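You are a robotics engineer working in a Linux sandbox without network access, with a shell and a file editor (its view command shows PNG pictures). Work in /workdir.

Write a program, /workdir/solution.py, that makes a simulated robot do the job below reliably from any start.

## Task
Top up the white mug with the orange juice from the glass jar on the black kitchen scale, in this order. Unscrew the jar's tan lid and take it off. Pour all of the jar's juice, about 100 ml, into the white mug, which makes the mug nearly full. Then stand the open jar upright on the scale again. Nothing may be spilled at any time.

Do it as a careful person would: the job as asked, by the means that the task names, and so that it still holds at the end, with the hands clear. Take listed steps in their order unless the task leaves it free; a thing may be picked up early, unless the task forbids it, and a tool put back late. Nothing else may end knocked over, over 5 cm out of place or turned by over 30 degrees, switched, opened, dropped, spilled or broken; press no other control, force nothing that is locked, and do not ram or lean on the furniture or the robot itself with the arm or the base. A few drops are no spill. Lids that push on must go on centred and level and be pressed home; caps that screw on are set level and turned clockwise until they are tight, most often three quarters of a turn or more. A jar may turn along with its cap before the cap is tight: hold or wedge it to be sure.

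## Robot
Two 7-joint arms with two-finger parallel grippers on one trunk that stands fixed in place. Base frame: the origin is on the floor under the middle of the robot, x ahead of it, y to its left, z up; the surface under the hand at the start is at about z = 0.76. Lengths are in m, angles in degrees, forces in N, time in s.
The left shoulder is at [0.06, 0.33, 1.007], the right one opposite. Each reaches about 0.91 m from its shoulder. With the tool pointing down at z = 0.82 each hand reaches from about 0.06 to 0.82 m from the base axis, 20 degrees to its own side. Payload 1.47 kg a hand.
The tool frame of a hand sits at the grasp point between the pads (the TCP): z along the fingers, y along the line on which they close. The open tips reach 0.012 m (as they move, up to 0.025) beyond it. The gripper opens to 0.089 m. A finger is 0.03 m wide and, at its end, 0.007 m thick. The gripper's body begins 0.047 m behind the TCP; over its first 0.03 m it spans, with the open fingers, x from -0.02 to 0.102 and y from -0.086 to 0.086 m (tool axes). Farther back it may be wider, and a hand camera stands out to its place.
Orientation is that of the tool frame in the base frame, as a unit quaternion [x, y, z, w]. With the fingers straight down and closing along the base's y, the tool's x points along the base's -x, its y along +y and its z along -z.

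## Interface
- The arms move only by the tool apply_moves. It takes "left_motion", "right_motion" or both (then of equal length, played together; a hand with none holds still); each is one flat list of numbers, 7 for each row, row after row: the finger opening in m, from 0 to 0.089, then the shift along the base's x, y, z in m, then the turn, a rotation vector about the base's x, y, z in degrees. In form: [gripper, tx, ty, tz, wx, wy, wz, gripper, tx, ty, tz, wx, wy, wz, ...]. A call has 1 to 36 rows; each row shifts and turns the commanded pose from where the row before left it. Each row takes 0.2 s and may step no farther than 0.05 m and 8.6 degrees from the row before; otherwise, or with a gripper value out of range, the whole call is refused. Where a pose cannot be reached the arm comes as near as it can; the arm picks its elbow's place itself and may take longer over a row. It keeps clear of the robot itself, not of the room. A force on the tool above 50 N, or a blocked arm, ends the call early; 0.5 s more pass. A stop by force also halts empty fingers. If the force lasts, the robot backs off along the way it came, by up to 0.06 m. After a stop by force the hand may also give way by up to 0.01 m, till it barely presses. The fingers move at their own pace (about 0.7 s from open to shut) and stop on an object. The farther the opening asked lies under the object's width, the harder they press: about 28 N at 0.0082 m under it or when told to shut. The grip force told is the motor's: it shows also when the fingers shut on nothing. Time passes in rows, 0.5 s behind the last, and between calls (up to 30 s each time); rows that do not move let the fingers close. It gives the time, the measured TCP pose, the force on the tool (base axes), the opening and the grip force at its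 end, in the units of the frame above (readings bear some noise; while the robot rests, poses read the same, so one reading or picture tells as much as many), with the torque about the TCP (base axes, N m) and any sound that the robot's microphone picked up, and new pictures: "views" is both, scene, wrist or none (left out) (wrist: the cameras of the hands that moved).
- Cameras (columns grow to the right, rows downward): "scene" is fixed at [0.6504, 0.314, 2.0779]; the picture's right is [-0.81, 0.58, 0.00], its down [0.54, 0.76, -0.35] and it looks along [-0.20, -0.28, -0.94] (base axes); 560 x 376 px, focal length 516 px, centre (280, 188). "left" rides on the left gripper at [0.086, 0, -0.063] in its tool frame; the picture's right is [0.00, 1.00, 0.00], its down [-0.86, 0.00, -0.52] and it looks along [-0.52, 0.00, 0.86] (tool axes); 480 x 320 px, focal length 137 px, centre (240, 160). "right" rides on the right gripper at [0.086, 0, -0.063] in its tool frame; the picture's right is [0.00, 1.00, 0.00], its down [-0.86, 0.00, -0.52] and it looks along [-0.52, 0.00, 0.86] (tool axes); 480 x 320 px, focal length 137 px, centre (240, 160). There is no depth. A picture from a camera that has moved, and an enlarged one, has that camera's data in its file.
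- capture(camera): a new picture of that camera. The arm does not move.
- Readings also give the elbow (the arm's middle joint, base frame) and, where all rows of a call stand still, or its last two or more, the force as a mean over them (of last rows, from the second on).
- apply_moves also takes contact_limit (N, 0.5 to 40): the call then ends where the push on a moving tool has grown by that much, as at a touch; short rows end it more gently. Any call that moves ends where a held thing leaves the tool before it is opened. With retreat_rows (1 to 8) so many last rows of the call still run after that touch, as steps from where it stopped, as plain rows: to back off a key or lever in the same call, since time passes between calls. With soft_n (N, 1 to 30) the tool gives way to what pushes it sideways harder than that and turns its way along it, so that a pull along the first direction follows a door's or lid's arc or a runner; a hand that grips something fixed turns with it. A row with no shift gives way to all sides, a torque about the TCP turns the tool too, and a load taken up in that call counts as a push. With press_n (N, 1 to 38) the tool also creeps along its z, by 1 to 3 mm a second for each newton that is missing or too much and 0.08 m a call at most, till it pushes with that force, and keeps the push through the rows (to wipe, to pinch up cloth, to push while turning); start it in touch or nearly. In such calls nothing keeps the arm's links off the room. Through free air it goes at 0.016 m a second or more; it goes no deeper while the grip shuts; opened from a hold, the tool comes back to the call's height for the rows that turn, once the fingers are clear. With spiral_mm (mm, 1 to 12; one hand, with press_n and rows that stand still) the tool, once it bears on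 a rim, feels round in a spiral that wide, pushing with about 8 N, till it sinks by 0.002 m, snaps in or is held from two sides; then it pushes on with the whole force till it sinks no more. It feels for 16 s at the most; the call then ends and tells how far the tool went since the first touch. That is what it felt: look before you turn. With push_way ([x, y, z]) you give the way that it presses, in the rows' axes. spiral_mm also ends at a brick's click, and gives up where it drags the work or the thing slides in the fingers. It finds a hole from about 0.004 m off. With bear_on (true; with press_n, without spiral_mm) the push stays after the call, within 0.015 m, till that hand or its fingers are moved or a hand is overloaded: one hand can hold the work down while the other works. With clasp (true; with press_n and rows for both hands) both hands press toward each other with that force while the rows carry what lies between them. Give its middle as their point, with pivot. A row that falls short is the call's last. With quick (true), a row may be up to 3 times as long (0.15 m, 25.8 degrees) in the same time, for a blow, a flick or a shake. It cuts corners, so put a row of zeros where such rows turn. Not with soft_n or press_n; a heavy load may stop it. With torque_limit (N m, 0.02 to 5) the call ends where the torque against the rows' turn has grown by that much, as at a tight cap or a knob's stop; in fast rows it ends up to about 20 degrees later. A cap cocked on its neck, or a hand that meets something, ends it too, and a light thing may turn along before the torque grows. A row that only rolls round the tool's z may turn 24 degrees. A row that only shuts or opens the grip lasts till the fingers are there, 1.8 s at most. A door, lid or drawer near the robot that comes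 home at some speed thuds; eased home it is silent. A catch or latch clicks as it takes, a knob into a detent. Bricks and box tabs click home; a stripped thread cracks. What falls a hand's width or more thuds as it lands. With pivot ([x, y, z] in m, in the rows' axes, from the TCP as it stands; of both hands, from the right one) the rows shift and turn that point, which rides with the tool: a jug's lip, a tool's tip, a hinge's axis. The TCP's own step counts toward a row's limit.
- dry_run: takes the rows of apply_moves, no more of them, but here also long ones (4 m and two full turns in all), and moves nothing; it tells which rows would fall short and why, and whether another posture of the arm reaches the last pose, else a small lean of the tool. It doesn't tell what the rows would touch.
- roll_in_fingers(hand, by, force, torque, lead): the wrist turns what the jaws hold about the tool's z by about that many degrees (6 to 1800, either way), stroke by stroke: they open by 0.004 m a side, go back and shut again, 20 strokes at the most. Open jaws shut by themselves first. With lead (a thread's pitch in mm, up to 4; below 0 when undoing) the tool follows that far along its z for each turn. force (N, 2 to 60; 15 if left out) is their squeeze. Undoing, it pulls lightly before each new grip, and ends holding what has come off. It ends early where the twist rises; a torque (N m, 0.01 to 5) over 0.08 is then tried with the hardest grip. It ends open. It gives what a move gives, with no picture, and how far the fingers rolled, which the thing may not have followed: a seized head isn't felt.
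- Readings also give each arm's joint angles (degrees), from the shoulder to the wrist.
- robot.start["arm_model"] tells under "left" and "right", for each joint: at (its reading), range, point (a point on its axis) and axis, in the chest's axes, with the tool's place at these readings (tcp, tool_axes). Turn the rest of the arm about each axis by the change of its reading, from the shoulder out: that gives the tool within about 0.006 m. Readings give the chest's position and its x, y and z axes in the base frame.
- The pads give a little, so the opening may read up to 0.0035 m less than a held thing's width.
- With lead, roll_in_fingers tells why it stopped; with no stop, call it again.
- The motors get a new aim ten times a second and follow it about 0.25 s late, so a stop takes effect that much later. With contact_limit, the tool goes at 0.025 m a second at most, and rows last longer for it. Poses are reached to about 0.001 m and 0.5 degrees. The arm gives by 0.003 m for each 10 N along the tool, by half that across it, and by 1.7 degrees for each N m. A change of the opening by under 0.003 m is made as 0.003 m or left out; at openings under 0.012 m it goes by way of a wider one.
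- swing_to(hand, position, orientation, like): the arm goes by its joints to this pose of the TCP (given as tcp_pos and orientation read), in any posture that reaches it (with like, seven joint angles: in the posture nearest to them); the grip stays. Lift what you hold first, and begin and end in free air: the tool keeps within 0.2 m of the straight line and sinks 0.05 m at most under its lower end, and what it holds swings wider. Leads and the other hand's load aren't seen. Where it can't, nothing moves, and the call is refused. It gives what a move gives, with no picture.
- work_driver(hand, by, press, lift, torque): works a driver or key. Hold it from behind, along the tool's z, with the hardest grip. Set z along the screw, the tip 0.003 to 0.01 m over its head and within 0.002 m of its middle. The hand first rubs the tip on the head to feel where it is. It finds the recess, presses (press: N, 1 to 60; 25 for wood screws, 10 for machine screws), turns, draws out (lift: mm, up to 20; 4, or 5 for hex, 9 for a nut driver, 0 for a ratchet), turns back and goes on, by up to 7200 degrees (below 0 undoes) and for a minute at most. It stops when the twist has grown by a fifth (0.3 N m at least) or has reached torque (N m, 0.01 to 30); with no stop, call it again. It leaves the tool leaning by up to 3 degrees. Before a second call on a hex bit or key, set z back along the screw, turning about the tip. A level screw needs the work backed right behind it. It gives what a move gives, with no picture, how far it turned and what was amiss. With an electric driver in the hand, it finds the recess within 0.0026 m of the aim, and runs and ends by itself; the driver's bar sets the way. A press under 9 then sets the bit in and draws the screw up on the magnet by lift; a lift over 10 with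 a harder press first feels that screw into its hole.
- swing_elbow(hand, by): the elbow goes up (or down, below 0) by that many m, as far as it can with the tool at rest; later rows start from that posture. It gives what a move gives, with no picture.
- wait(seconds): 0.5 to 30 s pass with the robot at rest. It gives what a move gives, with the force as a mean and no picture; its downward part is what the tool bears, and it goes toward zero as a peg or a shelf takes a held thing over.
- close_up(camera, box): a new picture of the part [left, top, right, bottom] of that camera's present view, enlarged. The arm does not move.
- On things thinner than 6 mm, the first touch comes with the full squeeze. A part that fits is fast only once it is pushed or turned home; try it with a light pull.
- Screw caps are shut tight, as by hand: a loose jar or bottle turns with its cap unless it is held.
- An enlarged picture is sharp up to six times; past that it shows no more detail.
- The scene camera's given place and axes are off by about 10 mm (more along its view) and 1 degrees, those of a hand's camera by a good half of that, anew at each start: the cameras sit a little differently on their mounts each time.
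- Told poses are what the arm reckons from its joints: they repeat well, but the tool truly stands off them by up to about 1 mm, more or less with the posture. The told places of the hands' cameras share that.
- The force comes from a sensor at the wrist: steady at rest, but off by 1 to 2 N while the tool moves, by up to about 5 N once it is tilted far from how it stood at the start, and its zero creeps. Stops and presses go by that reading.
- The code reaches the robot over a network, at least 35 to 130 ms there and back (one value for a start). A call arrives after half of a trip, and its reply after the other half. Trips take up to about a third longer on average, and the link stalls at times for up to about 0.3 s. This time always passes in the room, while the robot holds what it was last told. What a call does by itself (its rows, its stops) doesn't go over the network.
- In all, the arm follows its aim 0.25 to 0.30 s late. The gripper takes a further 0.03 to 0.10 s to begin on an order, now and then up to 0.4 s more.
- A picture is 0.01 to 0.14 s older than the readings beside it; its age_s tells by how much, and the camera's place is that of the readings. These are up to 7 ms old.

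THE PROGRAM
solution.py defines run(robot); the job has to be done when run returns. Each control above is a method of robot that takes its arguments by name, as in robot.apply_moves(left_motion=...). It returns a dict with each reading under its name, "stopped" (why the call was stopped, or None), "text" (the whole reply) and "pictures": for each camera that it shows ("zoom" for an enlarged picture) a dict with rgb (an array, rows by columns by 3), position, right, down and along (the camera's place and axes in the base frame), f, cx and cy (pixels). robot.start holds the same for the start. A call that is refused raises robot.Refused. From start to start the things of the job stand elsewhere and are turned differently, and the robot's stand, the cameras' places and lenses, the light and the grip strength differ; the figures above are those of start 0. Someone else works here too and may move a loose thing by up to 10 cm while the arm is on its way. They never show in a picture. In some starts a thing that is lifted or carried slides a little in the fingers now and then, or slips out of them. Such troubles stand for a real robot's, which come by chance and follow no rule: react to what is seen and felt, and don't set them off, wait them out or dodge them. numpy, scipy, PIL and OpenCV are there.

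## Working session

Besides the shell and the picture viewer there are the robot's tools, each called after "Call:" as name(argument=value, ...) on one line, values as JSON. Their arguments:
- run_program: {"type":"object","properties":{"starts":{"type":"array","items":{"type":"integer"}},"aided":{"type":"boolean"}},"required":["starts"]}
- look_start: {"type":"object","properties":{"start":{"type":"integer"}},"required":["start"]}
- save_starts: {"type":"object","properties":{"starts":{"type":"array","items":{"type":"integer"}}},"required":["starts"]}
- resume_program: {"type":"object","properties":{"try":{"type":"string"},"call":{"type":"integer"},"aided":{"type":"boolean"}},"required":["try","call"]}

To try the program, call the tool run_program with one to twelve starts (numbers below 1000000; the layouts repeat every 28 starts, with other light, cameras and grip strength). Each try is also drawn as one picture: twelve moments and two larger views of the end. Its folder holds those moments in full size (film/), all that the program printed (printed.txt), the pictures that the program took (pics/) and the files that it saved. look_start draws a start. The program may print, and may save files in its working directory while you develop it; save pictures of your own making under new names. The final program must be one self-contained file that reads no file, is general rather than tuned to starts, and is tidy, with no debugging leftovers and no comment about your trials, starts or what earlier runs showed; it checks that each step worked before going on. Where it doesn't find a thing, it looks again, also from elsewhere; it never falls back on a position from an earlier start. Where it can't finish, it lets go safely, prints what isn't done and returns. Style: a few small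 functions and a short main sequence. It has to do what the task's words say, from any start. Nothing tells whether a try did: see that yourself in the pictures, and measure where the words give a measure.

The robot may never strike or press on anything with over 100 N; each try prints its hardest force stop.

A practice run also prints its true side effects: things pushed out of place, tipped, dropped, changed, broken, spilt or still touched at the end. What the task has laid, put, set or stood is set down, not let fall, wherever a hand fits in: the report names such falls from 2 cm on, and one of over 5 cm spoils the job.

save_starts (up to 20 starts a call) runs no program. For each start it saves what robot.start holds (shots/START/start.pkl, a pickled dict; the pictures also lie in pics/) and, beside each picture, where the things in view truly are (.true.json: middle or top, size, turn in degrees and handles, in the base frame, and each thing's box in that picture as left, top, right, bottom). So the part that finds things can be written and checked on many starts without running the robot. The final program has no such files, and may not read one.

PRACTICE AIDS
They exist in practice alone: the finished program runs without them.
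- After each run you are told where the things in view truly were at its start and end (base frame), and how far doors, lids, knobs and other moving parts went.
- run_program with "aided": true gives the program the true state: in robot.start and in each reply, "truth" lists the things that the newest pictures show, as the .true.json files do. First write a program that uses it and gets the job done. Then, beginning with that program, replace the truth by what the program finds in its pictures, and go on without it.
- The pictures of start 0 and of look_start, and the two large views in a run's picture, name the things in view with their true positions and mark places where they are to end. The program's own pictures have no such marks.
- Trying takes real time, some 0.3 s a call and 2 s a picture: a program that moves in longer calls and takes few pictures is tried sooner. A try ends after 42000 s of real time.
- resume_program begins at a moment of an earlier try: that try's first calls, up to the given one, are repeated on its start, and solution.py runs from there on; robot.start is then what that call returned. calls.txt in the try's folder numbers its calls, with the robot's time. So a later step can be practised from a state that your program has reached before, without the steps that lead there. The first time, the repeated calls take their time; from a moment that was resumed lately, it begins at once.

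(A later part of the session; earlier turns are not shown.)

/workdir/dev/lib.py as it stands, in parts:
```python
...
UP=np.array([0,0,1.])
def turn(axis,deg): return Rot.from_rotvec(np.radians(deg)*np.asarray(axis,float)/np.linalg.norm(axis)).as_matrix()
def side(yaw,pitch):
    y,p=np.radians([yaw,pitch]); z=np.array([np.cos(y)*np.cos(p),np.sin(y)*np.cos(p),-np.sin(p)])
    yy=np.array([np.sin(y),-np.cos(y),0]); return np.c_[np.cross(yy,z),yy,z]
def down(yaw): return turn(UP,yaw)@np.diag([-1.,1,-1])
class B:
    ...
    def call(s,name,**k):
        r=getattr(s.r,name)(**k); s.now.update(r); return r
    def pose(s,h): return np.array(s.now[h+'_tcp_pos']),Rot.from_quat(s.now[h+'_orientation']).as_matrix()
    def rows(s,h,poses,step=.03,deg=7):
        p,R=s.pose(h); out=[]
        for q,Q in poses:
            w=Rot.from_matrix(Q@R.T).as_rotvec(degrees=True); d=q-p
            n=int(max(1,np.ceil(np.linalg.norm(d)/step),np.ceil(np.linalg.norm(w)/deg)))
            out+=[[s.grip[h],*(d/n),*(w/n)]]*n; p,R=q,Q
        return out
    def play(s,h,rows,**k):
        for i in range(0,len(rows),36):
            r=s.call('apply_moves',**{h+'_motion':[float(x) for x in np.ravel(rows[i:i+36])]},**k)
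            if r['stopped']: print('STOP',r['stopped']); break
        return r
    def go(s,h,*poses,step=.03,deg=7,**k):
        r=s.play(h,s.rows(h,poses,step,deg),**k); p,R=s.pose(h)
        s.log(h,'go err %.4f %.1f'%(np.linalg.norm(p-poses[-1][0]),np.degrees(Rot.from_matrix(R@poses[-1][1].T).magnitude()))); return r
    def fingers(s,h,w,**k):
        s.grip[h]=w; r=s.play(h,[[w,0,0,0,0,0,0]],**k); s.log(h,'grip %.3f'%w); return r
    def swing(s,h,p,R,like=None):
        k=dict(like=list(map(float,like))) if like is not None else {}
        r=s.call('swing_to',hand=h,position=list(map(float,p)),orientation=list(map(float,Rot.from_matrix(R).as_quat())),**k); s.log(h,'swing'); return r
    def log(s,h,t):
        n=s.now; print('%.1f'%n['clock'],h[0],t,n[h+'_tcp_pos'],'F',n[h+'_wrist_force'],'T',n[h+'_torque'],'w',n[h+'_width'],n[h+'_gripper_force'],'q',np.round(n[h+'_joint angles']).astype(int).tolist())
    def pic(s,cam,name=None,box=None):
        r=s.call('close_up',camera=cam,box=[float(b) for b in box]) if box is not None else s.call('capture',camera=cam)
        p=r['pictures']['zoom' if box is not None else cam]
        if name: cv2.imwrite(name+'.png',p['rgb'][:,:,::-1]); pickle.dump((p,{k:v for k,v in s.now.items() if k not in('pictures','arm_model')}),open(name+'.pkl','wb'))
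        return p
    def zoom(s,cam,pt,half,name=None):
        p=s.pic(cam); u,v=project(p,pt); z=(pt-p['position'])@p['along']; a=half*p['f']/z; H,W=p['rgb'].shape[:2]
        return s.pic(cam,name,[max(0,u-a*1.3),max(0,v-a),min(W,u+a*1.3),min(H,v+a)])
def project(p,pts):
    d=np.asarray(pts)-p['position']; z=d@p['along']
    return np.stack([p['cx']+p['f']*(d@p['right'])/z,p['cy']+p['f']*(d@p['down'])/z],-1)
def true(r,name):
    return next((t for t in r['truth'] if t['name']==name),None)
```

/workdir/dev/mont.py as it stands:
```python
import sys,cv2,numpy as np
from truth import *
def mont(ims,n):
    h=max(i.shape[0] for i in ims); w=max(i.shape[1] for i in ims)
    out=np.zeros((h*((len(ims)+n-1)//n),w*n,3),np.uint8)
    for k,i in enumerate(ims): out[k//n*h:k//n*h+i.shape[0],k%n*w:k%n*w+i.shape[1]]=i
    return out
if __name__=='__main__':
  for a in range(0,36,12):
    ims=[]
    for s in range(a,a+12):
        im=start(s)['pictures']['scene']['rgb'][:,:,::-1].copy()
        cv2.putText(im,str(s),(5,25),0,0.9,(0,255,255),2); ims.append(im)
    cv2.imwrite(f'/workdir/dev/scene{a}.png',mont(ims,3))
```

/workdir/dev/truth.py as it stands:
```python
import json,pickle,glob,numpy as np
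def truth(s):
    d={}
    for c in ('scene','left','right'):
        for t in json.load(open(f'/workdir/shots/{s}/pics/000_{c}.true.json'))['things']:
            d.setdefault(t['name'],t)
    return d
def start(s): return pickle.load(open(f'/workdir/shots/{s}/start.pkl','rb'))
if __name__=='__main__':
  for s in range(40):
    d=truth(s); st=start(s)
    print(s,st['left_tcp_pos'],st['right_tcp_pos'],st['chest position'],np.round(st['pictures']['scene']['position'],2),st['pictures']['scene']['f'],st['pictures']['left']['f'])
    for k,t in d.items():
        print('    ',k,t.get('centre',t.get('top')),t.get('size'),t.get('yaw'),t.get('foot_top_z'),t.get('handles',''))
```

Call:
run_program(starts=[2], aided=true)

```text
start 2: the program ran to its end; ended at 18 s after 15 calls; force stops 0; side effects: scale is still touched; jar is still touched; picture: runs/003_start2/film.png
truly, at the start (base frame, m): frosted glass jar middle [0.678, 0.15, 0.815], turned -90.0 degrees; mug middle [0.667, -0.176, 0.807], turned -143.0 degrees; kitchen scale pan top [0.678, 0.15, 0.778], turned -90.0 degrees; lid middle [0.678, 0.15, 0.855], turned -90.0 degrees; kitchen scale tare button middle [0.574, 0.095, 0.779], slid to -0.0 (shut 0.0, open 0.002); kitchen scale middle [0.66, 0.15, 0.769], turned -90.0 degrees
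truly, at the end (base frame, m): frosted glass jar middle [0.717, 0.166, 0.815], turned -83.0 degrees; mug middle [0.667, -0.176, 0.807], turned -143.0 degrees; kitchen scale pan top [0.719, 0.165, 0.778], turned -81.0 degrees; kitchen scale middle [0.701, 0.163, 0.769], turned -81.0 degrees; lid middle [0.717, 0.166, 0.855], turned -83.0 degrees; cross screwdriver middle [0.798, 0.021, 0.775], turned -114.0 degrees; marker pen middle [0.881, 0.15, 0.769], turned -10.0 degrees; hook bin middle [0.92, 0.275, 0.823], turned -90.0 degrees; steel nut middle [0.9, -0.01, 0.764], turned -59.0 degrees; steel washer middle [0.935, 0.02, 0.761], turned -81.0 degrees; steel washer middle [0.88, -0.08, 0.761], turned -33.0 degrees; steel nut middle [0.925, -0.05, 0.764], turned -33.0 degrees; flashlight middle [1.01, 0.1, 0.782], turned -78.0 degrees; ink pad middle [0.95, 0.42, 0.768], turned -90.0 degrees; test box switch middle [0.809, -0.2, 0.812], turned to -12.0 degrees (shut -12.0, open 12.0); intake card middle [0.82, 0.52, 0.76], turned -87.0 degrees
truly, parts that move: kitchen scale tare button slides from 0 (shut) to 2 (open) mm: -0 at the start, -0 to -0 on the way, -0 at the end; test box switch turns from -12 (shut) to 12 (open) degrees: -12 at the start, -12 to -12 on the way, -12 at the end; front test outlet slides from 0 (shut) to 0 (open) mm: -0 at the start, -0 to -0 on the way, -0 at the end
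]
left_wrist_force: [0.0, -0.1, 0.2]
left_torque: [0.03, -0.01, 0.0]
left_width: 0.0887
left_gripper_force: 0.1
left_joint angles: [60.7, -45.1, -45.8, 117.1, -30.7, 96.8, -159.4]
left_elbow: [0.004, 0.5069, 1.2399]
right_tcp_pos: [0.584, 0.1163, 0.9473]
right_orientation: [0.731, 0.129, 0.661, -0.114]
right_wrist_force: [-2.4, -1.6, 2.1]
right_torque: [-0.09, 0.26, 0.11]
right_width: 0.0887
right_gripper_force: 0.0
right_joint angles: [43.2, 25.7, 4.5, 113.5, -142.8, 50.1, 154.7]
right_elbow: [0.184, -0.2081, 1.2479]
chest position: [0.0, 0.0001, 1.0071]
chest axes: [[1.0, 0.0, 0.0], [0.0, 1.0, 0.0], [0.0, 0.0, 1.0]]
10.1 r go err 0.0006 0.4 [0.5944, 0.1191, 0.8264] F [-2.8, -1.5, 1.4] T [-0.06, 0.16, 0.07] w 0.0887 0.0 q [42, 43, 6, 108, -149, 60, 162]
12.0 r go err 0.0056 1.7 [0.6729, 0.1522, 0.8177] F [-7.8, -2.0, 4.0] T [-0.19, 0.62, -0.11] w 0.0887 0.0 q [40, 55, 4, 85, -148, 48, 157]
13.8 r grip 0.000 [0.6757, 0.1509, 0.818] F [-8.3, -2.8, 4.6] T [0.09, 0.3, -0.06] w 0.0544 22.2 q [40, 56, 4, 85, -149, 49, 158]
clock: 13.8
left_tcp_pos: [0.3996, 0.3998, 1.0999]
left_orientation: [0.0, 1.0, 0.0, 0.0]
left_wrist_force: [0.1, -0.1, 0.3]
left_mean force: [0.08, -0.14, 0.2]
left_torque: [0.02, 0.01, 0.0]
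left_width: 0.0887
left_gripper_force: 0.0
left_joint angles: [60.7, -45.1, -45.8, 117.1, -30.7, 96.8, -159.4]
left_elbow: [0.004, 0.5069, 1.2399]
right_tcp_pos: [0.6757, 0.1509, 0.818]
right_orientation: [0.735, 0.126, 0.656, -0.117]
right_wrist_force: [-8.3, -2.8, 4.6]
right_mean force: [-7.62, -2.09, 5.0]
right_torque: [0.09, 0.3, -0.06]
right_width: 0.0544
right_gripper_force: 22.2
right_joint angles: [40.0, 55.5, 4.2, 85.0, -149.3, 49.2, 158.1]
right_elbow: [0.2652, -0.153, 1.13]
right joints allow a turn about the tool's z of: [50.0, -360.0]
chest position: [-0.0002, 0.0001, 1.0071]
chest axes: [[1.0, 0.0, 0.0002], [0.0, 1.0, 0.0], [-0.0002, 0.0, 1.0]]
{'position': array([0.5988, 0.1563, 1.7418]), 'right': array([-0.9832,  0.1826,  0.    ]), 'down': array([ 0.1771,  0.9532, -0.2452]), 'along': array([-0.0448, -0.2411, -0.9695]), 'f': 1216.6, 'cx': 387.4, 'cy': -115.2, 'age_s': 0.041} (376, 560, 3)
17.2 l go err 0.0737 18.5 [0.5396, 0.2871, 1.0063] F [0.1, -0.1, 0.3] T [0.01, 0.01, 0.0] w 0.0887 0.1 q [139, -99, -43, 102, -91, 138, -175]
left hand would fall short: row 1, 2, 3, 4, 5, 6, 7, 8, 9 (row 1: joint 7 at its end (1 is at the shoulder); short by 0.022 m and 8.0 degrees; another posture of the arm reaches the last pose)
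every row is in reach
```

```bash
cd /workdir; ls runs/003_start2 runs/003_start2/*/ | head -60; cat runs/003_start2/calls.txt | cut -c1-200; cd dev; python -c "
import cv2
from mont import mont
d='../runs/003_start2/'
cv2.imwrite('z.png',mont([cv2.imread(d+n+'.png') for n in ['pre','at','held','held_scene','side1']],3))"
```

```text
runs/003_start2:
at.pkl
at.png
calls.txt
film
film.png
held.pkl
held.png
held_scene.pkl
held_scene.png
pics
pre.pkl
pre.png
printed.txt
side1.pkl
side1.png
solution.py

runs/003_start2/film/:
00_0s.png
01_0s.png
02_8s.png
03_8s.png
04_8s.png
05_14s.png
06_14s.png
07_14s.png
08_14s.png
09_14s.png
10_18s.png
11_18s.png

runs/003_start2/pics/:
000_left.json
000_left.png
000_right.json
000_right.png
000_scene.json
000_scene.png
004_right.json
004_right.png
005_right.json
005_right.png
007_right.json
007_right.png
010_right.json
010_right.png
011_scene.json
011_scene.png
012_zoom.json
012_zoom.png
014_left.json
014_left.png
015_zoom.json
015_zoom.png
1 1.8 s apply_moves
2 8.3 s swing_to
3 10.1 s apply_moves
4 10.2 s capture
5 12.0 s apply_moves
6 12.0 s capture
7 13.8 s apply_moves
8 13.8 s capture
9 13.9 s capture
10 14.0 s close_up
11 17.2 s apply_moves
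12 17.3 s capture
13 17.4 s close_up
14 17.4 s dry_run
15 17.5 s dry_run
```

View /workdir/runs/003_start2/film.png

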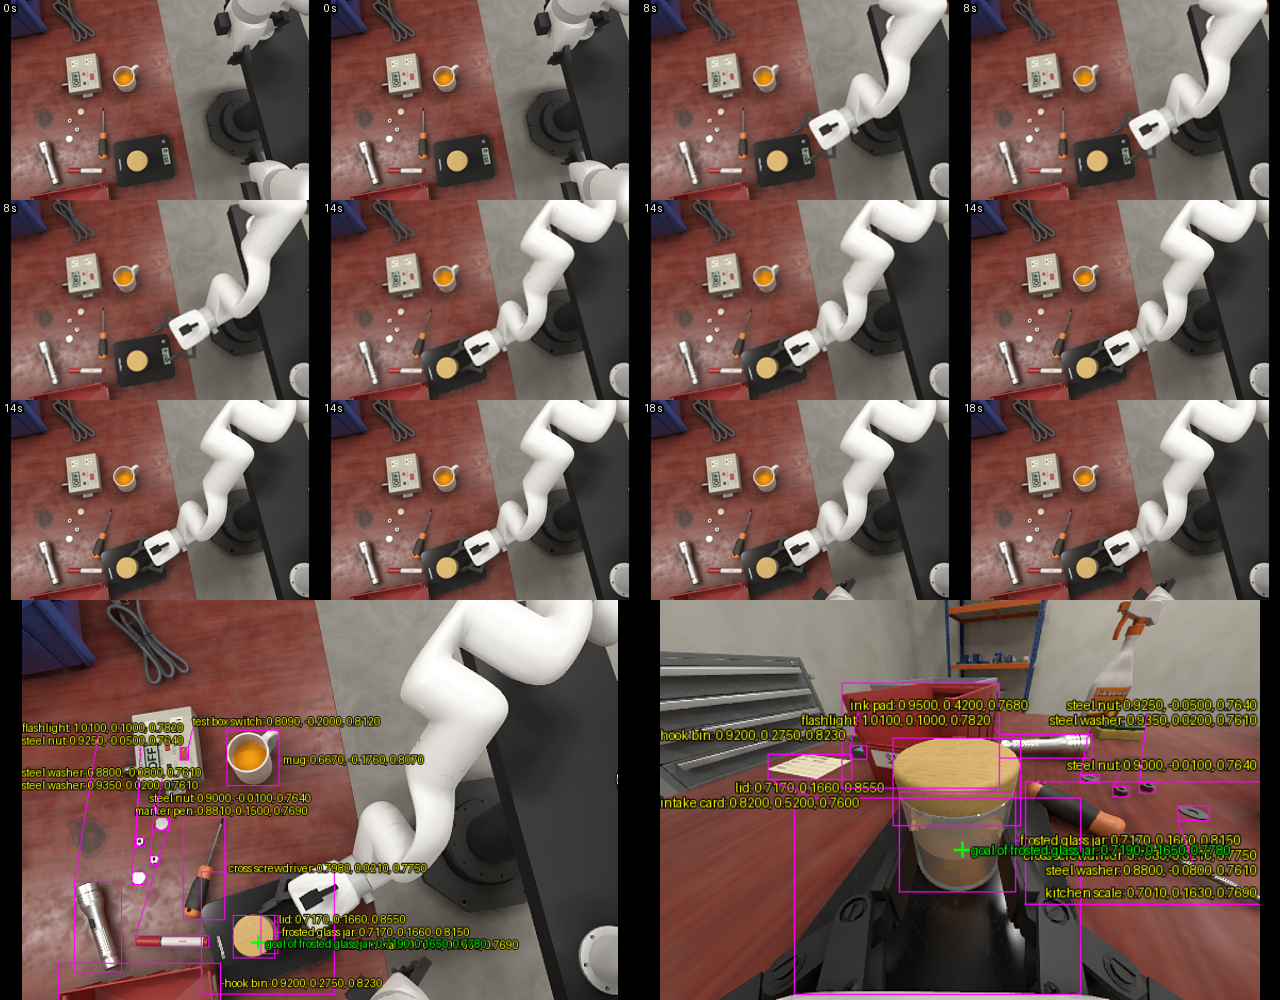

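View /workdir/dev/z.png

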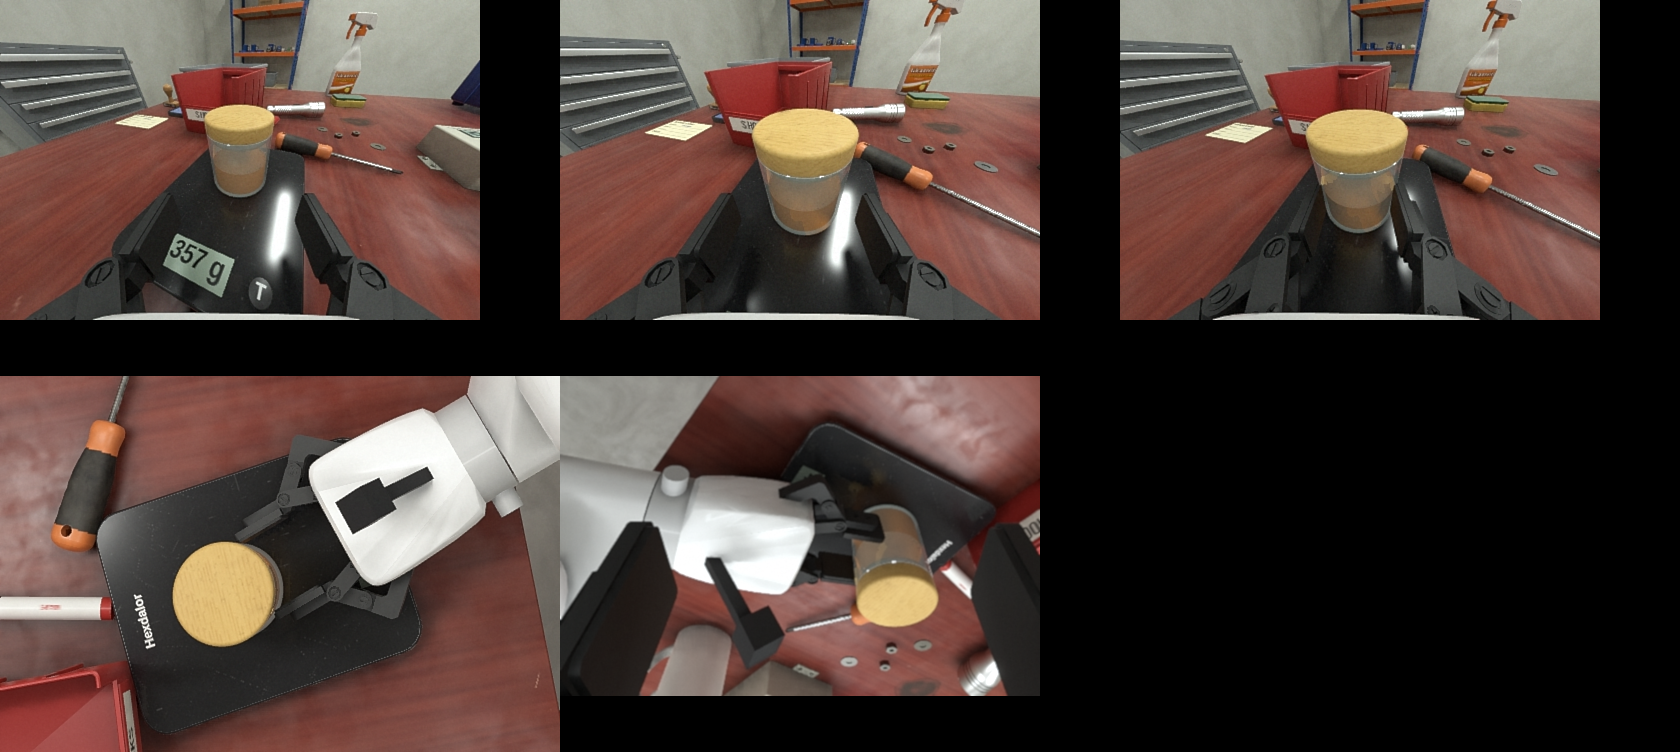

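```bash
cd /workdir; cat > dev/e2.py <<'E'
def run(robot):
    b=B(robot)
    b.go('left',(np.array([.40,.45,1.1]),down(0)))
    sc=robot.start['pictures']['scene']
    R=side(10,0); g=np.array([.70,.08,1.15])
    b.swing('right',g,R,[50,55,0,90,-140,55,160])
    b.fingers('right',.07)
    for k,a in enumerate([0,-90,-180]):
        b.go('right',(g,turn(R[:,2],a)@R))
        b.zoom('scene',g-.12*R[:,2],.13,'h%d'%k)
E
cat dev/lib.py dev/e2.py > solution.py
```

```text
(no output)
```

Call:
run_program(starts=[8], aided=true)

```text
start 8: the program ran to its end; ended at 17 s after 12 calls; force stops 0; side effects: none; picture: runs/004_start8/film.png
truly, at the start (base frame, m): frosted glass jar middle [0.628, 0.15, 0.815], turned -90.0 degrees; mug middle [0.52, -0.229, 0.807], turned 65.0 degrees; kitchen scale pan top [0.628, 0.15, 0.778], turned -90.0 degrees; lid middle [0.628, 0.15, 0.855], turned -90.0 degrees; kitchen scale tare button middle [0.524, 0.095, 0.779], slid to -0.0 (shut 0.0, open 0.002)
truly, at the end (base frame, m): frosted glass jar middle [0.628, 0.15, 0.815], turned -90.0 degrees; mug middle [0.52, -0.229, 0.807], turned 65.0 degrees; kitchen scale pan top [0.628, 0.15, 0.778], turned -90.0 degrees; lid middle [0.628, 0.15, 0.855], turned -90.0 degrees; cross screwdriver middle [0.75, 0.02, 0.775], turned -96.0 degrees; kitchen scale middle [0.61, 0.15, 0.769], turned -90.0 degrees; marker pen middle [0.83, 0.15, 0.769], turned -10.0 degrees; kitchen scale tare button middle [0.524, 0.095, 0.779], slid to -0.0 (shut 0.0, open 0.002); steel nut middle [0.85, -0.01, 0.764], turned -59.0 degrees; steel washer middle [0.885, 0.02, 0.761], turned -81.0 degrees; black test button middle [0.79, -0.178, 0.812], slid to -0.0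 (shut 0.0, open 0.002); hook bin middle [0.87, 0.275, 0.822], turned -90.0 degrees; steel washer middle [0.83, -0.08, 0.761], turned -33.0 degrees; test box switch middle [0.759, -0.2, 0.812], turned to -12.0 degrees (shut -12.0, open 12.0); steel nut middle [0.875, -0.05, 0.764], turned -33.0 degrees
truly, parts that move: kitchen scale tare button slides from 0 (shut) to 2 (open) mm: -0 at the start, -0 to -0 on the way, -0 at the end; test box switch turns from -12 (shut) to 12 (open) degrees: -12 at the start, -12 to -12 on the way, -12 at the end; black test button slides from 0 (shut) to 2 (open) mm: -0 at the start, -0 to -0 on the way, -0 at the end
2.6 l go err 0.0007 0.3 [0.4002, 0.4494, 1.0998] F [0.0, -0.4, -0.1] T [0.02, 0.01, 0.0] w 0.0888 0.0 q [59, -46, -49, 114, -33, 98, -166]
8.8 r swing [0.6999, 0.0799, 1.1492] F [-0.5, 0.4, -0.3] T [0.03, 0.0, -0.1] w 0.0888 0.1 q [53, 25, -20, 87, -123, 29, 136]
9.7 r grip 0.070 [0.6999, 0.08, 1.1504] F [-0.6, 0.4, -0.1] T [0.02, 0.03, -0.09] w 0.0699 0.0 q [53, 25, -20, 87, -123, 29, 136]
10.5 r go err 0.0010 0.1 [0.6997, 0.0799, 1.1491] F [-0.3, 0.3, -0.2] T [0.02, 0.02, -0.09] w 0.0699 0.2 q [53, 25, -20, 87, -123, 29, 136]
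13.8 r go err 0.0009 0.2 [0.7005, 0.0803, 1.1507] F [0.1, 0.2, -0.4] T [0.02, 0.0, -0.08] w 0.0699 0.0 q [62, 27, -33, 86, -121, 25, 49]
17.1 r go err 0.0005 0.1 [0.7004, 0.0798, 1.1502] F [0.5, 0.1, -0.5] T [0.04, -0.03, -0.04] w 0.0699 0.0 q [74, 33, -52, 84, -118, 18, -35]
```

```bash
cd /workdir/dev; cat > ov.py <<'E'
import cv2,pickle,sys
from lib import *
from mont import mont
d='../runs/004_start8/'; ims=[]
for k in range(3):
    p,n=pickle.load(open(d+'h%d.pkl'%k,'rb')); im=cv2.resize(p['rgb'][:,:,::-1],None,fx=1.5,fy=1.5,interpolation=cv2.INTER_CUBIC)
    t=np.array(n['right_tcp_pos']);R=Rot.from_quat(n['right_orientation']).as_matrix()
    ax=R[:,1] if k!=1 else R[:,0]
    for z in np.arange(-.28,.041,.02):
        for a in np.arange(-.12,.121,.02):
            u=project(p,t+z*R[:,2]+a*ax)*1.5
            big=abs(a)<1e-6 and abs(round(z*100))%10==0
            cv2.circle(im,tuple(np.int32(u)),4 if big else 2,(0,0,255) if not big else (255,0,0),-1)
    ims.append(im); print(p['position'],t)
cv2.imwrite('z.png',mont(ims,2))
E
python ov.py
```

```text
[0.535  0.0761 2.1189] [0.6997 0.0799 1.1491]
[0.535  0.0761 2.1189] [0.7005 0.0803 1.1507]
[0.535  0.0761 2.1189] [0.7004 0.0798 1.1502]
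```

View /workdir/dev/z.png

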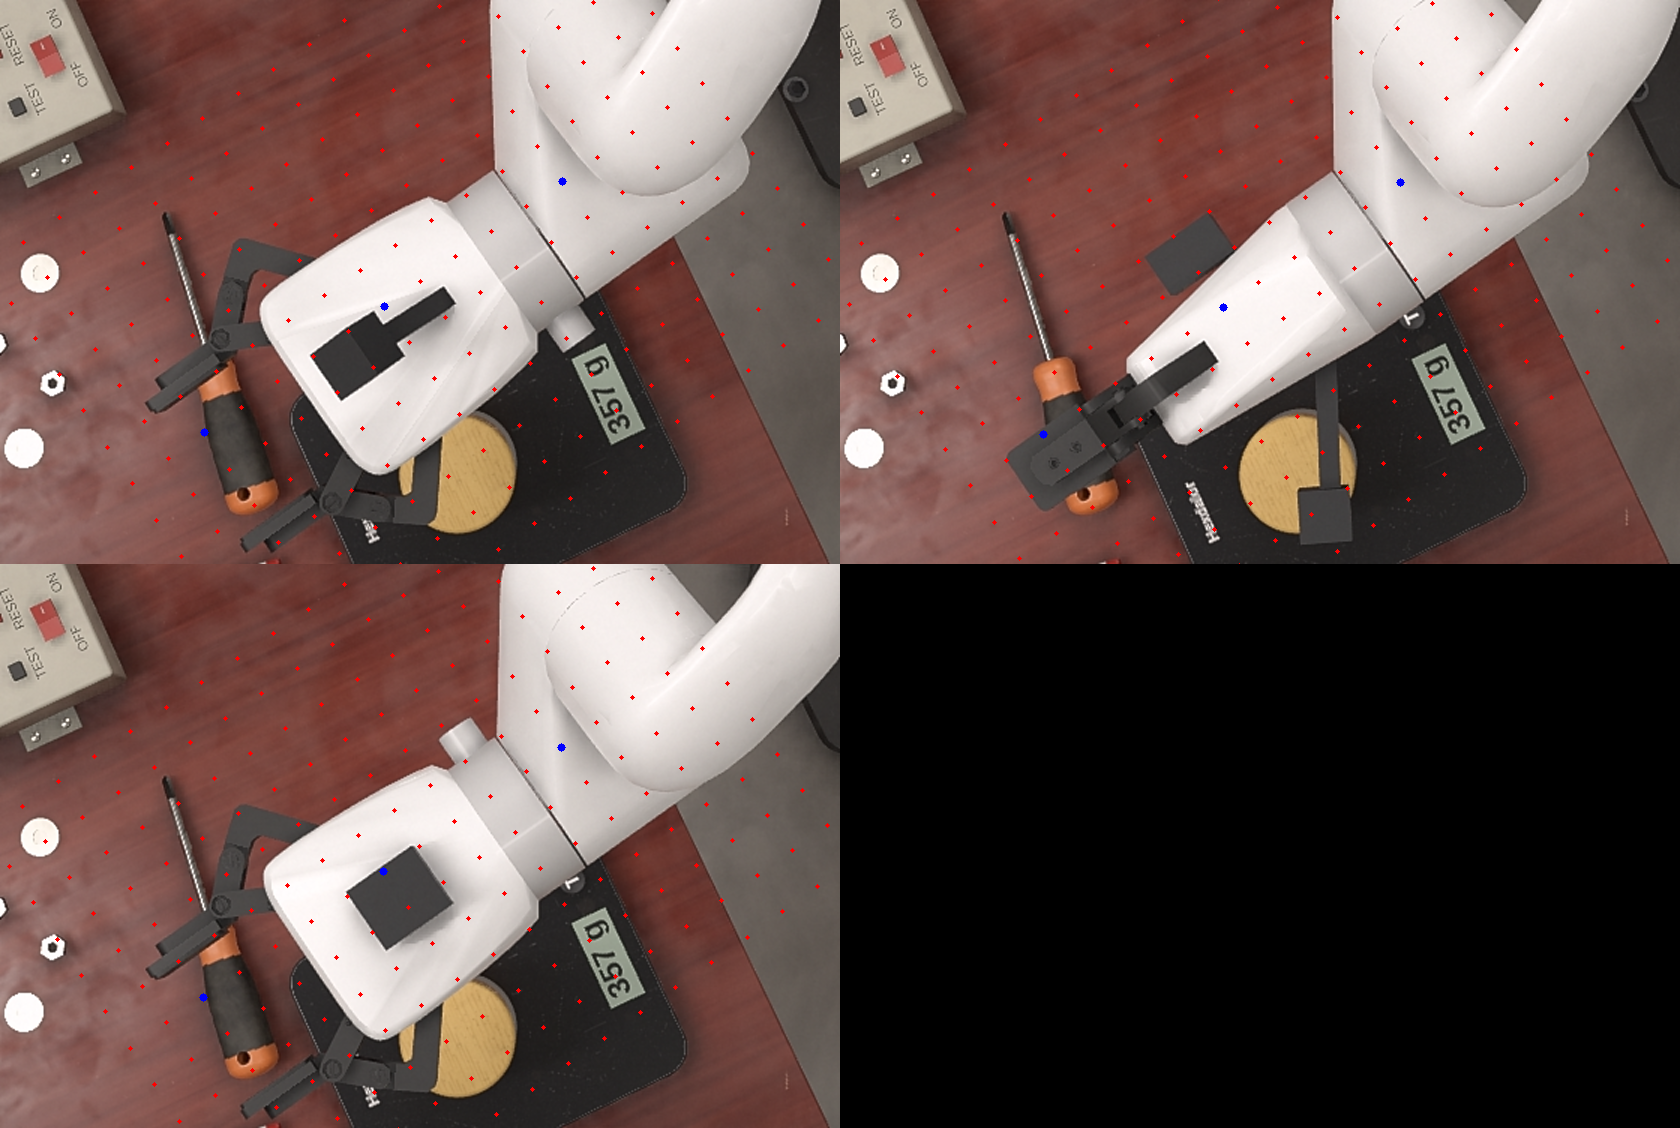

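```bash
cd /workdir; cat > dev/e3.py <<'E'
def run(robot):
    b=B(robot)
    jar=np.array(true(robot.start,'frosted glass jar')['centre'])
    yaw=20
    b.go('left',(np.array([.42,.40,1.12]),down(100)),(np.array([jar[0]-.05,jar[1]+.15,1.08]),down(180+yaw-30)),step=.05,deg=8.5)
    R=side(yaw,13); f=side(yaw,0)[:,2]; g=np.r_[jar[:2],.824]-.003*f
    r=b.swing('right',g-.10*f+.12*UP,R,[50,55,0,90,-140,55,160])
    b.go('right',(g-.08*f+.015*UP,R))
    b.go('right',(g,R),step=.015)
    r=b.fingers('right',0.0)
    b.pic('right','held')
    top=np.r_[jar[:2],.8745]
    b.go('left',(top+.07*UP,down(180+yaw-30)))
    b.pic('left','above')
    for a in (-45,-35,-25,0,35,45):
        print(a,robot.dry_run(left_motion=list(np.ravel(b.rows('left',[(top+.07*UP,down(180+yaw)),(top,down(180+yaw)),(top,down(180+yaw+a))],.02,5))))['text'])
    b.go('left',(top,down(180+yaw-30)),step=.015)
    b.pic('left','atlid'); b.pic('right','atlid_r')
    for k in range(8):
        b.fingers('left',0.0)
        p,Q=b.pose('left')
        for i in range(3):
            r=b.play('left',[[0,0,0,0.0,0,0,5]]*4)
            b.log('left','turn'); b.log('right','    ')
        r=b.call('capture',camera='right'); print([(t['name'],t['centre'],t['yaw'],t['tilt']) for t in r['truth'] if t['name'] in('lid','frosted glass jar')])
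        b.fingers('left',.082)
        b.go('left',(top,down(180+yaw-30)),deg=8.5)
E
cat dev/lib.py dev/e3.py > solution.py
```

```text
(no output)
```

Call:
run_program(starts=[2], aided=true)

```text
start 2: the program ran to its end; ended at 94 s after 73 calls; force stops 0; side effects: jar is still touched; picture: runs/005_start2/film.png
truly, at the start (base frame, m): frosted glass jar middle [0.678, 0.15, 0.815], turned -90.0 degrees; mug middle [0.667, -0.176, 0.807], turned -143.0 degrees; kitchen scale pan top [0.678, 0.15, 0.778], turned -90.0 degrees; lid middle [0.678, 0.15, 0.855], turned -90.0 degrees; kitchen scale tare button middle [0.574, 0.095, 0.779], slid to -0.0 (shut 0.0, open 0.002); kitchen scale middle [0.66, 0.15, 0.769], turned -90.0 degrees
truly, at the end (base frame, m): frosted glass jar middle [0.677, 0.15, 0.815], turned -81.0 degrees; mug middle [0.667, -0.176, 0.807], turned -143.0 degrees; kitchen scale pan top [0.678, 0.15, 0.778], turned -90.0 degrees; lid middle [0.677, 0.15, 0.855], turned -163.0 degrees; kitchen scale middle [0.66, 0.15, 0.769], turned -90.0 degrees; cross screwdriver middle [0.8, 0.02, 0.775], turned -96.0 degrees; marker pen middle [0.88, 0.15, 0.769], turned -10.0 degrees; steel nut middle [0.9, -0.01, 0.764], turned -59.0 degrees; hook bin middle [0.92, 0.275, 0.822], turned -90.0 degrees; steel washer middle [0.935, 0.02, 0.761], turned -81.0 degrees; steel washer middle [0.88, -0.08, 0.761], turned -33.0 degrees; steel nut middle [0.925, -0.05, 0.764], turned -33.0 degrees; flashlight middle [1.01, 0.1, 0.782], turned -78.0 degrees; test box switch middle [0.809, -0.2, 0.812], turned to -12.0 degrees (shut -12.0, open 12.0); intake card middle [0.82, 0.52, 0.76], turned -87.0 degrees; front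 test outlet middle [0.817, -0.267, 0.801], slid to -0.0 (shut 0.0, open 0.0)
truly, parts that move: kitchen scale tare button slides from 0 (shut) to 2 (open) mm: -0 at the start, -0 to -0 on the way, -0 at the end; test box switch turns from -12 (shut) to 12 (open) degrees: -12 at the start, -12 to -12 on the way, -12 at the end; front test outlet slides from 0 (shut) to 0 (open) mm: -0 at the start, -0 to -0 on the way, -0 at the end
16 0.0 q [38, 44, -32, 76, 23, 67, -6]
77.8 l grip 0.000 [0.678, 0.1495, 0.8747] F [0.3, -0.4, -0.1] T [0.03, 0.04, -0.01] w 0.07 22.8 q [38, 44, -32, 76, 23, 67, -6]
79.2 l turn [0.6784, 0.1502, 0.8753] F [0.8, -0.1, 0.2] T [0.04, 0.04, -0.12] w 0.0692 22.1 q [40, 44, -35, 76, 26, 68, 12]
79.2 r      [0.6751, 0.1488, 0.8243] F [-1.6, -0.9, 1.7] T [-0.11, 0.07, 0.19] w 0.0683 20.9 q [38, 53, 4, 84, -146, 39, 153]
80.6 l turn [0.6788, 0.1506, 0.8752] F [1.0, 1.8, 0.4] T [0.11, 0.01, -0.48] w 0.0692 22.0 q [42, 46, -40, 76, 29, 69, 30]
80.6 r      [0.6749, 0.1484, 0.8243] F [-2.2, -3.6, 2.0] T [-0.08, 0.08, 0.57] w 0.0683 20.7 q [38, 53, 4, 84, -147, 39, 154]
82.0 l turn [0.6785, 0.1505, 0.8751] F [-1.2, 1.9, 1.5] T [0.04, 0.02, -0.31] w 0.07 22.6 q [44, 47, -42, 75, 32, 70, 50]
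82.0 r      [0.6752, 0.1483, 0.8244] F [-1.1, -3.0, 1.8] T [-0.05, 0.17, 0.38] w 0.0683 20.5 q [38, 53, 4, 84, -146, 39, 154]
[('frosted glass jar', [0.677, 0.15, 0.815], -81.0, 0), ('lid', [0.677, 0.15, 0.855], 162.0, 0)]
83.1 l grip 0.082 [0.6785, 0.1499, 0.8748] F [0.1, -0.3, 0.2] T [0.03, 0.0, 0.0] w 0.0816 0.1 q [44, 47, -42, 75, 32, 70, 50]
85.3 l go err 0.0007 0.3 [0.6778, 0.1507, 0.8745] F [0.3, -0.2, 0.1] T [0.02, 0.03, 0.0] w 0.0816 0.0 q [38, 44, -32, 76, 24, 67, -6]
86.9 l grip 0.000 [0.678, 0.1496, 0.875] F [0.3, -0.5, 0.2] T [0.05, 0.02, 0.0] w 0.0692 23.1 q [38, 44, -32, 76, 24, 67, -6]
88.3 l turn [0.6779, 0.15, 0.8752] F [-0.3, 0.3, 0.1] T [0.09, 0.02, -0.62] w 0.0692 22.9 q [40, 44, -35, 76, 26, 68, 12]
88.3 r      [0.6747, 0.1488, 0.8244] F [-1.7, -1.8, 1.9] T [-0.11, 0.15, 0.62] w 0.0683 20.6 q [38, 53, 5, 84, -147, 39, 154]
89.7 l turn [0.6777, 0.15, 0.875] F [-0.3, 0.0, 0.9] T [0.08, 0.09, -0.26] w 0.07 22.9 q [42, 45, -38, 76, 28, 68, 31]
89.7 r      [0.6751, 0.1487, 0.8243] F [-1.5, -1.2, 1.8] T [-0.14, 0.1, 0.29] w 0.0683 21.1 q [38, 53, 4, 84, -146, 39, 154]
91.1 l turn [0.6777, 0.1501, 0.8753] F [0.2, -0.5, 0.5] T [0.08, -0.06, -0.21] w 0.0689 22.6 q [44, 47, -43, 76, 32, 69, 49]
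91.1 r      [0.6752, 0.1487, 0.8243] F [-1.6, -1.4, 2.1] T [-0.22, 0.22, 0.22] w 0.0683 20.2 q [38, 53, 4, 84, -146, 39, 153]
[('frosted glass jar', [0.677, 0.15, 0.815], -81.0, 0), ('lid', [0.677, 0.15, 0.855], -163.0, 0)]
92.2 l grip 0.082 [0.6776, 0.1505, 0.8741] F [0.4, -0.3, 0.1] T [0.04, 0.05, 0.0] w 0.0816 0.0 q [44, 47, -43, 76, 32, 69, 50]
94.3 l go err 0.0016 0.3 [0.6779, 0.1491, 0.8758] F [0.2, -0.4, -0.1] T [0.05, 0.03, 0.0] w 0.0816 0.1 q [38, 44, -33, 76, 24, 68, -6]
```

```bash
cd /workdir; head -48 runs/005_start2/printed.txt | cut -c1-200 | sed 's/ q \[.*//'; grep frosted runs/005_start2/printed.txt; cd dev; python -c "
import cv2,glob
from mont import mont
d='../runs/005_start2/'
f=sorted(glob.glob(d+'pics/*right.png'))
cv2.imwrite('z.png',mont([cv2.imread(d+n+'.png') for n in ['held','above','atlid','atlid_r']]+[cv2.imread(f[-1]),cv2.imread(f[-3])],3))"
```

```text
4.9 l go err 0.0005 0.3 [0.6282, 0.3004, 1.0802] F [0.2, -0.2, -0.3] T [0.03, 0.0, 0.0] w 0.0887 0.1
11.4 r swing [0.5809, 0.1152, 0.9441] F [-2.0, -1.5, 1.8] T [-0.04, 0.18, 0.11] w 0.0887 0.0
12.8 r go err 0.0005 0.5 [0.6005, 0.1216, 0.8388] F [-2.1, -1.0, 1.5] T [-0.04, 0.13, 0.06] w 0.0887 0.0
14.6 r go err 0.0005 0.4 [0.675, 0.1487, 0.8244] F [-2.5, -1.4, 1.8] T [-0.05, 0.16, 0.08] w 0.0887 0.0
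16.4 r grip 0.000 [0.6749, 0.1485, 0.8243] F [-2.7, -1.3, 1.9] T [-0.06, 0.12, 0.1] w 0.0692 22.8
18.6 l go err 0.0006 0.1 [0.6777, 0.1501, 0.945] F [-0.1, -0.1, 0.1] T [0.02, -0.02, 0.0] w 0.0887 0.1
-45 every row is in reach
-35 every row is in reach
-25 every row is in reach
0 every row is in reach
35 every row is in reach
45 every row is in reach
20.6 l go err 0.0003 0.1 [0.6779, 0.15, 0.8742] F [0.0, 0.1, 0.4] T [0.0, 0.0, 0.0] w 0.0887 0.1
22.5 l grip 0.000 [0.6779, 0.1502, 0.8746] F [-1.5, 0.2, 1.5] T [-0.28, 0.01, -0.04] w 0.0689 22.6
23.9 l turn [0.6783, 0.15, 0.8747] F [-0.7, -0.1, 0.4] T [0.07, 0.0, -0.47] w 0.0689 22.7
23.9 r      [0.6754, 0.1486, 0.8245] F [-0.3, -1.8, 2.1] T [-0.12, 0.16, 0.47] w 0.068 20.5
25.3 l turn [0.6788, 0.1507, 0.8746] F [-0.2, 1.2, 0.6] T [0.07, -0.01, -0.33] w 0.07 23.0
25.3 r      [0.675, 0.1488, 0.8244] F [-1.5, -1.6, 2.1] T [-0.06, 0.04, 0.32] w 0.068 20.1
26.7 l turn [0.6786, 0.1502, 0.8748] F [-1.3, 1.1, 0.9] T [0.05, 0.07, -0.13] w 0.0692 22.9
26.7 r      [0.6753, 0.1483, 0.8245] F [-1.0, -1.9, 2.0] T [-0.03, 0.16, 0.2] w 0.068 21.1
[('frosted glass jar', [0.677, 0.15, 0.815], -82.0, 0), ('lid', [0.678, 0.15, 0.855], -47.0, 0)]
27.8 l grip 0.082 [0.6787, 0.1498, 0.8748] F [0.2, -0.1, 0.3] T [0.01, 0.03, 0.0] w 0.0825 0.0
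30.0 l go err 0.0005 0.2 [0.6777, 0.1497, 0.8747] F [0.2, -0.2, 0.4] T [0.03, 0.02, 0.0] w 0.0825 0.0
31.5 l grip 0.000 [0.6776, 0.1498, 0.8748] F [0.1, -0.1, 0.2] T [0.0, 0.01, 0.0] w 0.0692 22.8
33.1 l turn [0.6781, 0.1502, 0.8749] F [0.8, 0.9, 0.1] T [0.06, 0.02, -0.14] w 0.07 23.0
33.1 r      [0.6748, 0.1488, 0.8244] F [-2.4, -1.2, 1.9] T [-0.03, 0.07, 0.22] w 0.068 20.2
34.7 l turn [0.6777, 0.1502, 0.8751] F [-0.3, 0.8, 1.8] T [0.02, 0.03, -0.08] w 0.0689 22.0
34.7 r      [0.6747, 0.1487, 0.8244] F [-2.9, -1.4, 2.1] T [-0.06, 0.11, 0.2] w 0.068 20.3
36.1 l turn [0.6773, 0.1501, 0.8749] F [0.5, 0.3, 0.7] T [0.08, 0.01, -0.5] w 0.0695 23.1
36.1 r      [0.6749, 0.1487, 0.8244] F [-1.7, -2.0, 1.9] T [-0.11, 0.07, 0.56] w 0.068 20.1
[('frosted glass jar', [0.677, 0.15, 0.815], -81.0, 0), ('lid', [0.677, 0.15, 0.855], -13.0, 0)]
37.2 l grip 0.082 [0.6774, 0.1505, 0.8748] F [0.2, -0.2, 0.1] T [0.02, 0.03, 0.0] w 0.0816 0.0
39.4 l go err 0.0013 0.6 [0.6781, 0.1487, 0.8746] F [0.2, 0.1, 0.0] T [-0.02, 0.03, 0.0] w 0.0816 0.1
41.0 l grip 0.000 [0.6784, 0.1496, 0.8752] F [0.4, 0.1, 0.0] T [0.0, 0.03, -0.01] w 0.07 23.0
42.4 l turn [0.6789, 0.1499, 0.8753] F [0.5, 1.8, 2.3] T [0.06, 0.0, -0.29] w 0.0689 20.9
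42.4 r      [0.675, 0.1484, 0.8244] F [-1.5, -2.9, 1.4] T [-0.06, -0.01, 0.39] w 0.068 20.5
43.8 l turn [0.6788, 0.1501, 0.8749] F [1.2, 2.4, 1.4] T [0.04, 0.05, -0.34] w 0.0695 23.0
43.8 r      [0.6749, 0.1482, 0.8243] F [-1.2, -3.2, 2.3] T [-0.09, 0.1, 0.4] w 0.0683 20.6
45.2 l turn [0.6778, 0.1498, 0.8751] F [1.2, 3.0, 1.4] T [0.15, 0.11, -0.29] w 0.0695 22.5
45.2 r      [0.6748, 0.1482, 0.8243] F [-2.3, -4.5, 1.6] T [0.01, -0.04, 0.44] w 0.0683 20.1
[('frosted glass jar', [0.677, 0.149, 0.815], -81.0, 0), ('lid', [0.677, 0.149, 0.855], 22.0, 0)]
46.2 l grip 0.082 [0.6785, 0.1493, 0.8742] F [0.4, -0.1, 0.1] T [0.01, 0.05, 0.0] w 0.0816 0.0
48.5 l go err 0.0007 0.2 [0.6776, 0.1494, 0.8746] F [0.2, -0.1, 0.1] T [0.01, 0.02, 0.0] w 0.0816 0.0
50.2 l grip 0.000 [0.6775, 0.1497, 0.8748] F [0.2, 0.0, 0.1] T [0.0, 0.01, -0.01] w 0.0689 23.2
51.6 l turn [0.6781, 0.15, 0.8747] F [1.1, 0.6, 0.1] T [0.06, 0.05, -0.33] w 0.07 22.8
51.6 r      [0.6749, 0.1487, 0.8244] F [-1.9, -2.2, 1.8] T [-0.08, 0.06, 0.44] w 0.0683 20.6
53.0 l turn [0.6779, 0.1503, 0.8748] F [0.3, 0.3, 0.3] T [0.03, 0.02, -0.13] w 0.0692 23.4
53.0 r      [0.675, 0.1488, 0.8244] F [-1.8, -0.7, 1.9] T [-0.13, 0.09, 0.16] w 0.0683 20.1
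[('frosted glass jar', [0.677, 0.15, 0.815], -82.0, 0), ('lid', [0.678, 0.15, 0.855], -47.0, 0)]
[('frosted glass jar', [0.677, 0.15, 0.815], -81.0, 0), ('lid', [0.677, 0.15, 0.855], -13.0, 0)]
[('frosted glass jar', [0.677, 0.149, 0.815], -81.0, 0), ('lid', [0.677, 0.149, 0.855], 22.0, 0)]
[('frosted glass jar', [0.677, 0.15, 0.815], -81.0, 0), ('lid', [0.677, 0.15, 0.855], 57.0, 0)]
[('frosted glass jar', [0.677, 0.15, 0.815], -81.0, 0), ('lid', [0.677, 0.15, 0.855], 92.0, 0)]
[('frosted glass jar', [0.677, 0.15, 0.815], -81.0, 0), ('lid', [0.677, 0.15, 0.855], 127.0, 0)]
[('frosted glass jar', [0.677, 0.15, 0.815], -81.0, 0), ('lid', [0.677, 0.15, 0.855], 162.0, 0)]
[('frosted glass jar', [0.677, 0.15, 0.815], -81.0, 0), ('lid', [0.677, 0.15, 0.855], -163.0, 0)]
```

View /workdir/dev/z.png

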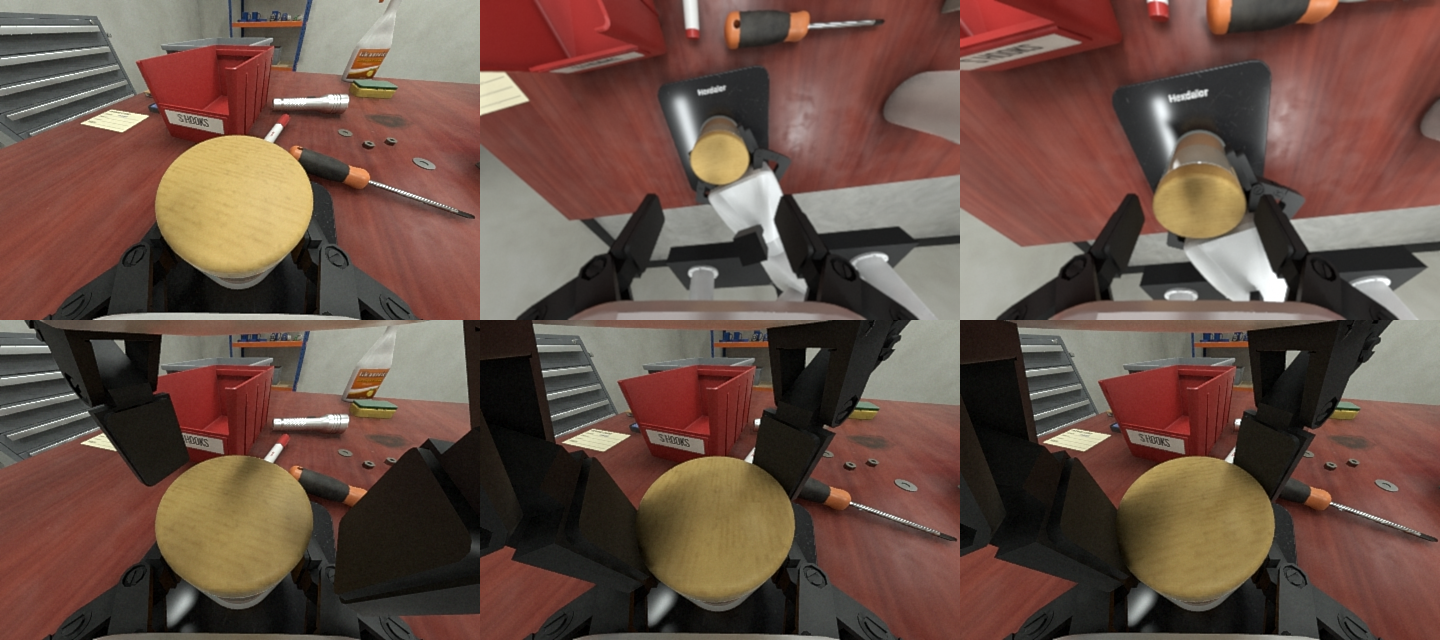

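```bash
cd /workdir; cat > dev/e3.py <<'E'
def tr(b):
    r=b.call('capture',camera='right'); print('   ',[(t['name'][:5],t['centre'],t['yaw'],t['tilt']) for t in r['truth'] if t['name'] in('lid','frosted glass jar')])
def run(robot):
    b=B(robot)
    jar=np.array(true(robot.start,'frosted glass jar')['centre'])
    b.zoom('scene',jar+[0,0,.01],.06,'jar')
    yaw=20
    b.go('left',(np.array([.42,.40,1.12]),down(100)),(np.array([jar[0]-.05,jar[1]+.15,1.08]),down(180+yaw-30)),step=.05,deg=8.5)
    R=side(yaw,13); f=side(yaw,0)[:,2]; g=np.r_[jar[:2],.824]-.003*f
    r=b.swing('right',g-.10*f+.12*UP,R,[50,55,0,90,-140,55,160])
    b.go('right',(g-.08*f+.015*UP,R))
    b.go('right',(g,R),step=.015)
    r=b.fingers('right',0.0)
    top=np.r_[jar[:2],.8745]
    b.go('left',(top+.07*UP,down(180+yaw-30)))
    for k,z in enumerate([.880,.877,.8745]):
        top[2]=z
        b.go('left',(top,down(180+yaw-30)),step=.015)
        b.fingers('left',0.0)
        b.zoom('scene',jar+[0,0,.04],.07,'z%d'%k)
        for i in range(6):
            r=b.play('left',[[0,0,0,0.0,0,0,5]]*2)
            print(z,r['left_tcp_pos'],r['left_wrist_force'],r['left_torque'][2],r['left_width'],end=''); tr(b)
        b.fingers('left',.082)
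E
cat dev/lib.py dev/e3.py > solution.py
```

```text
(no output)
```

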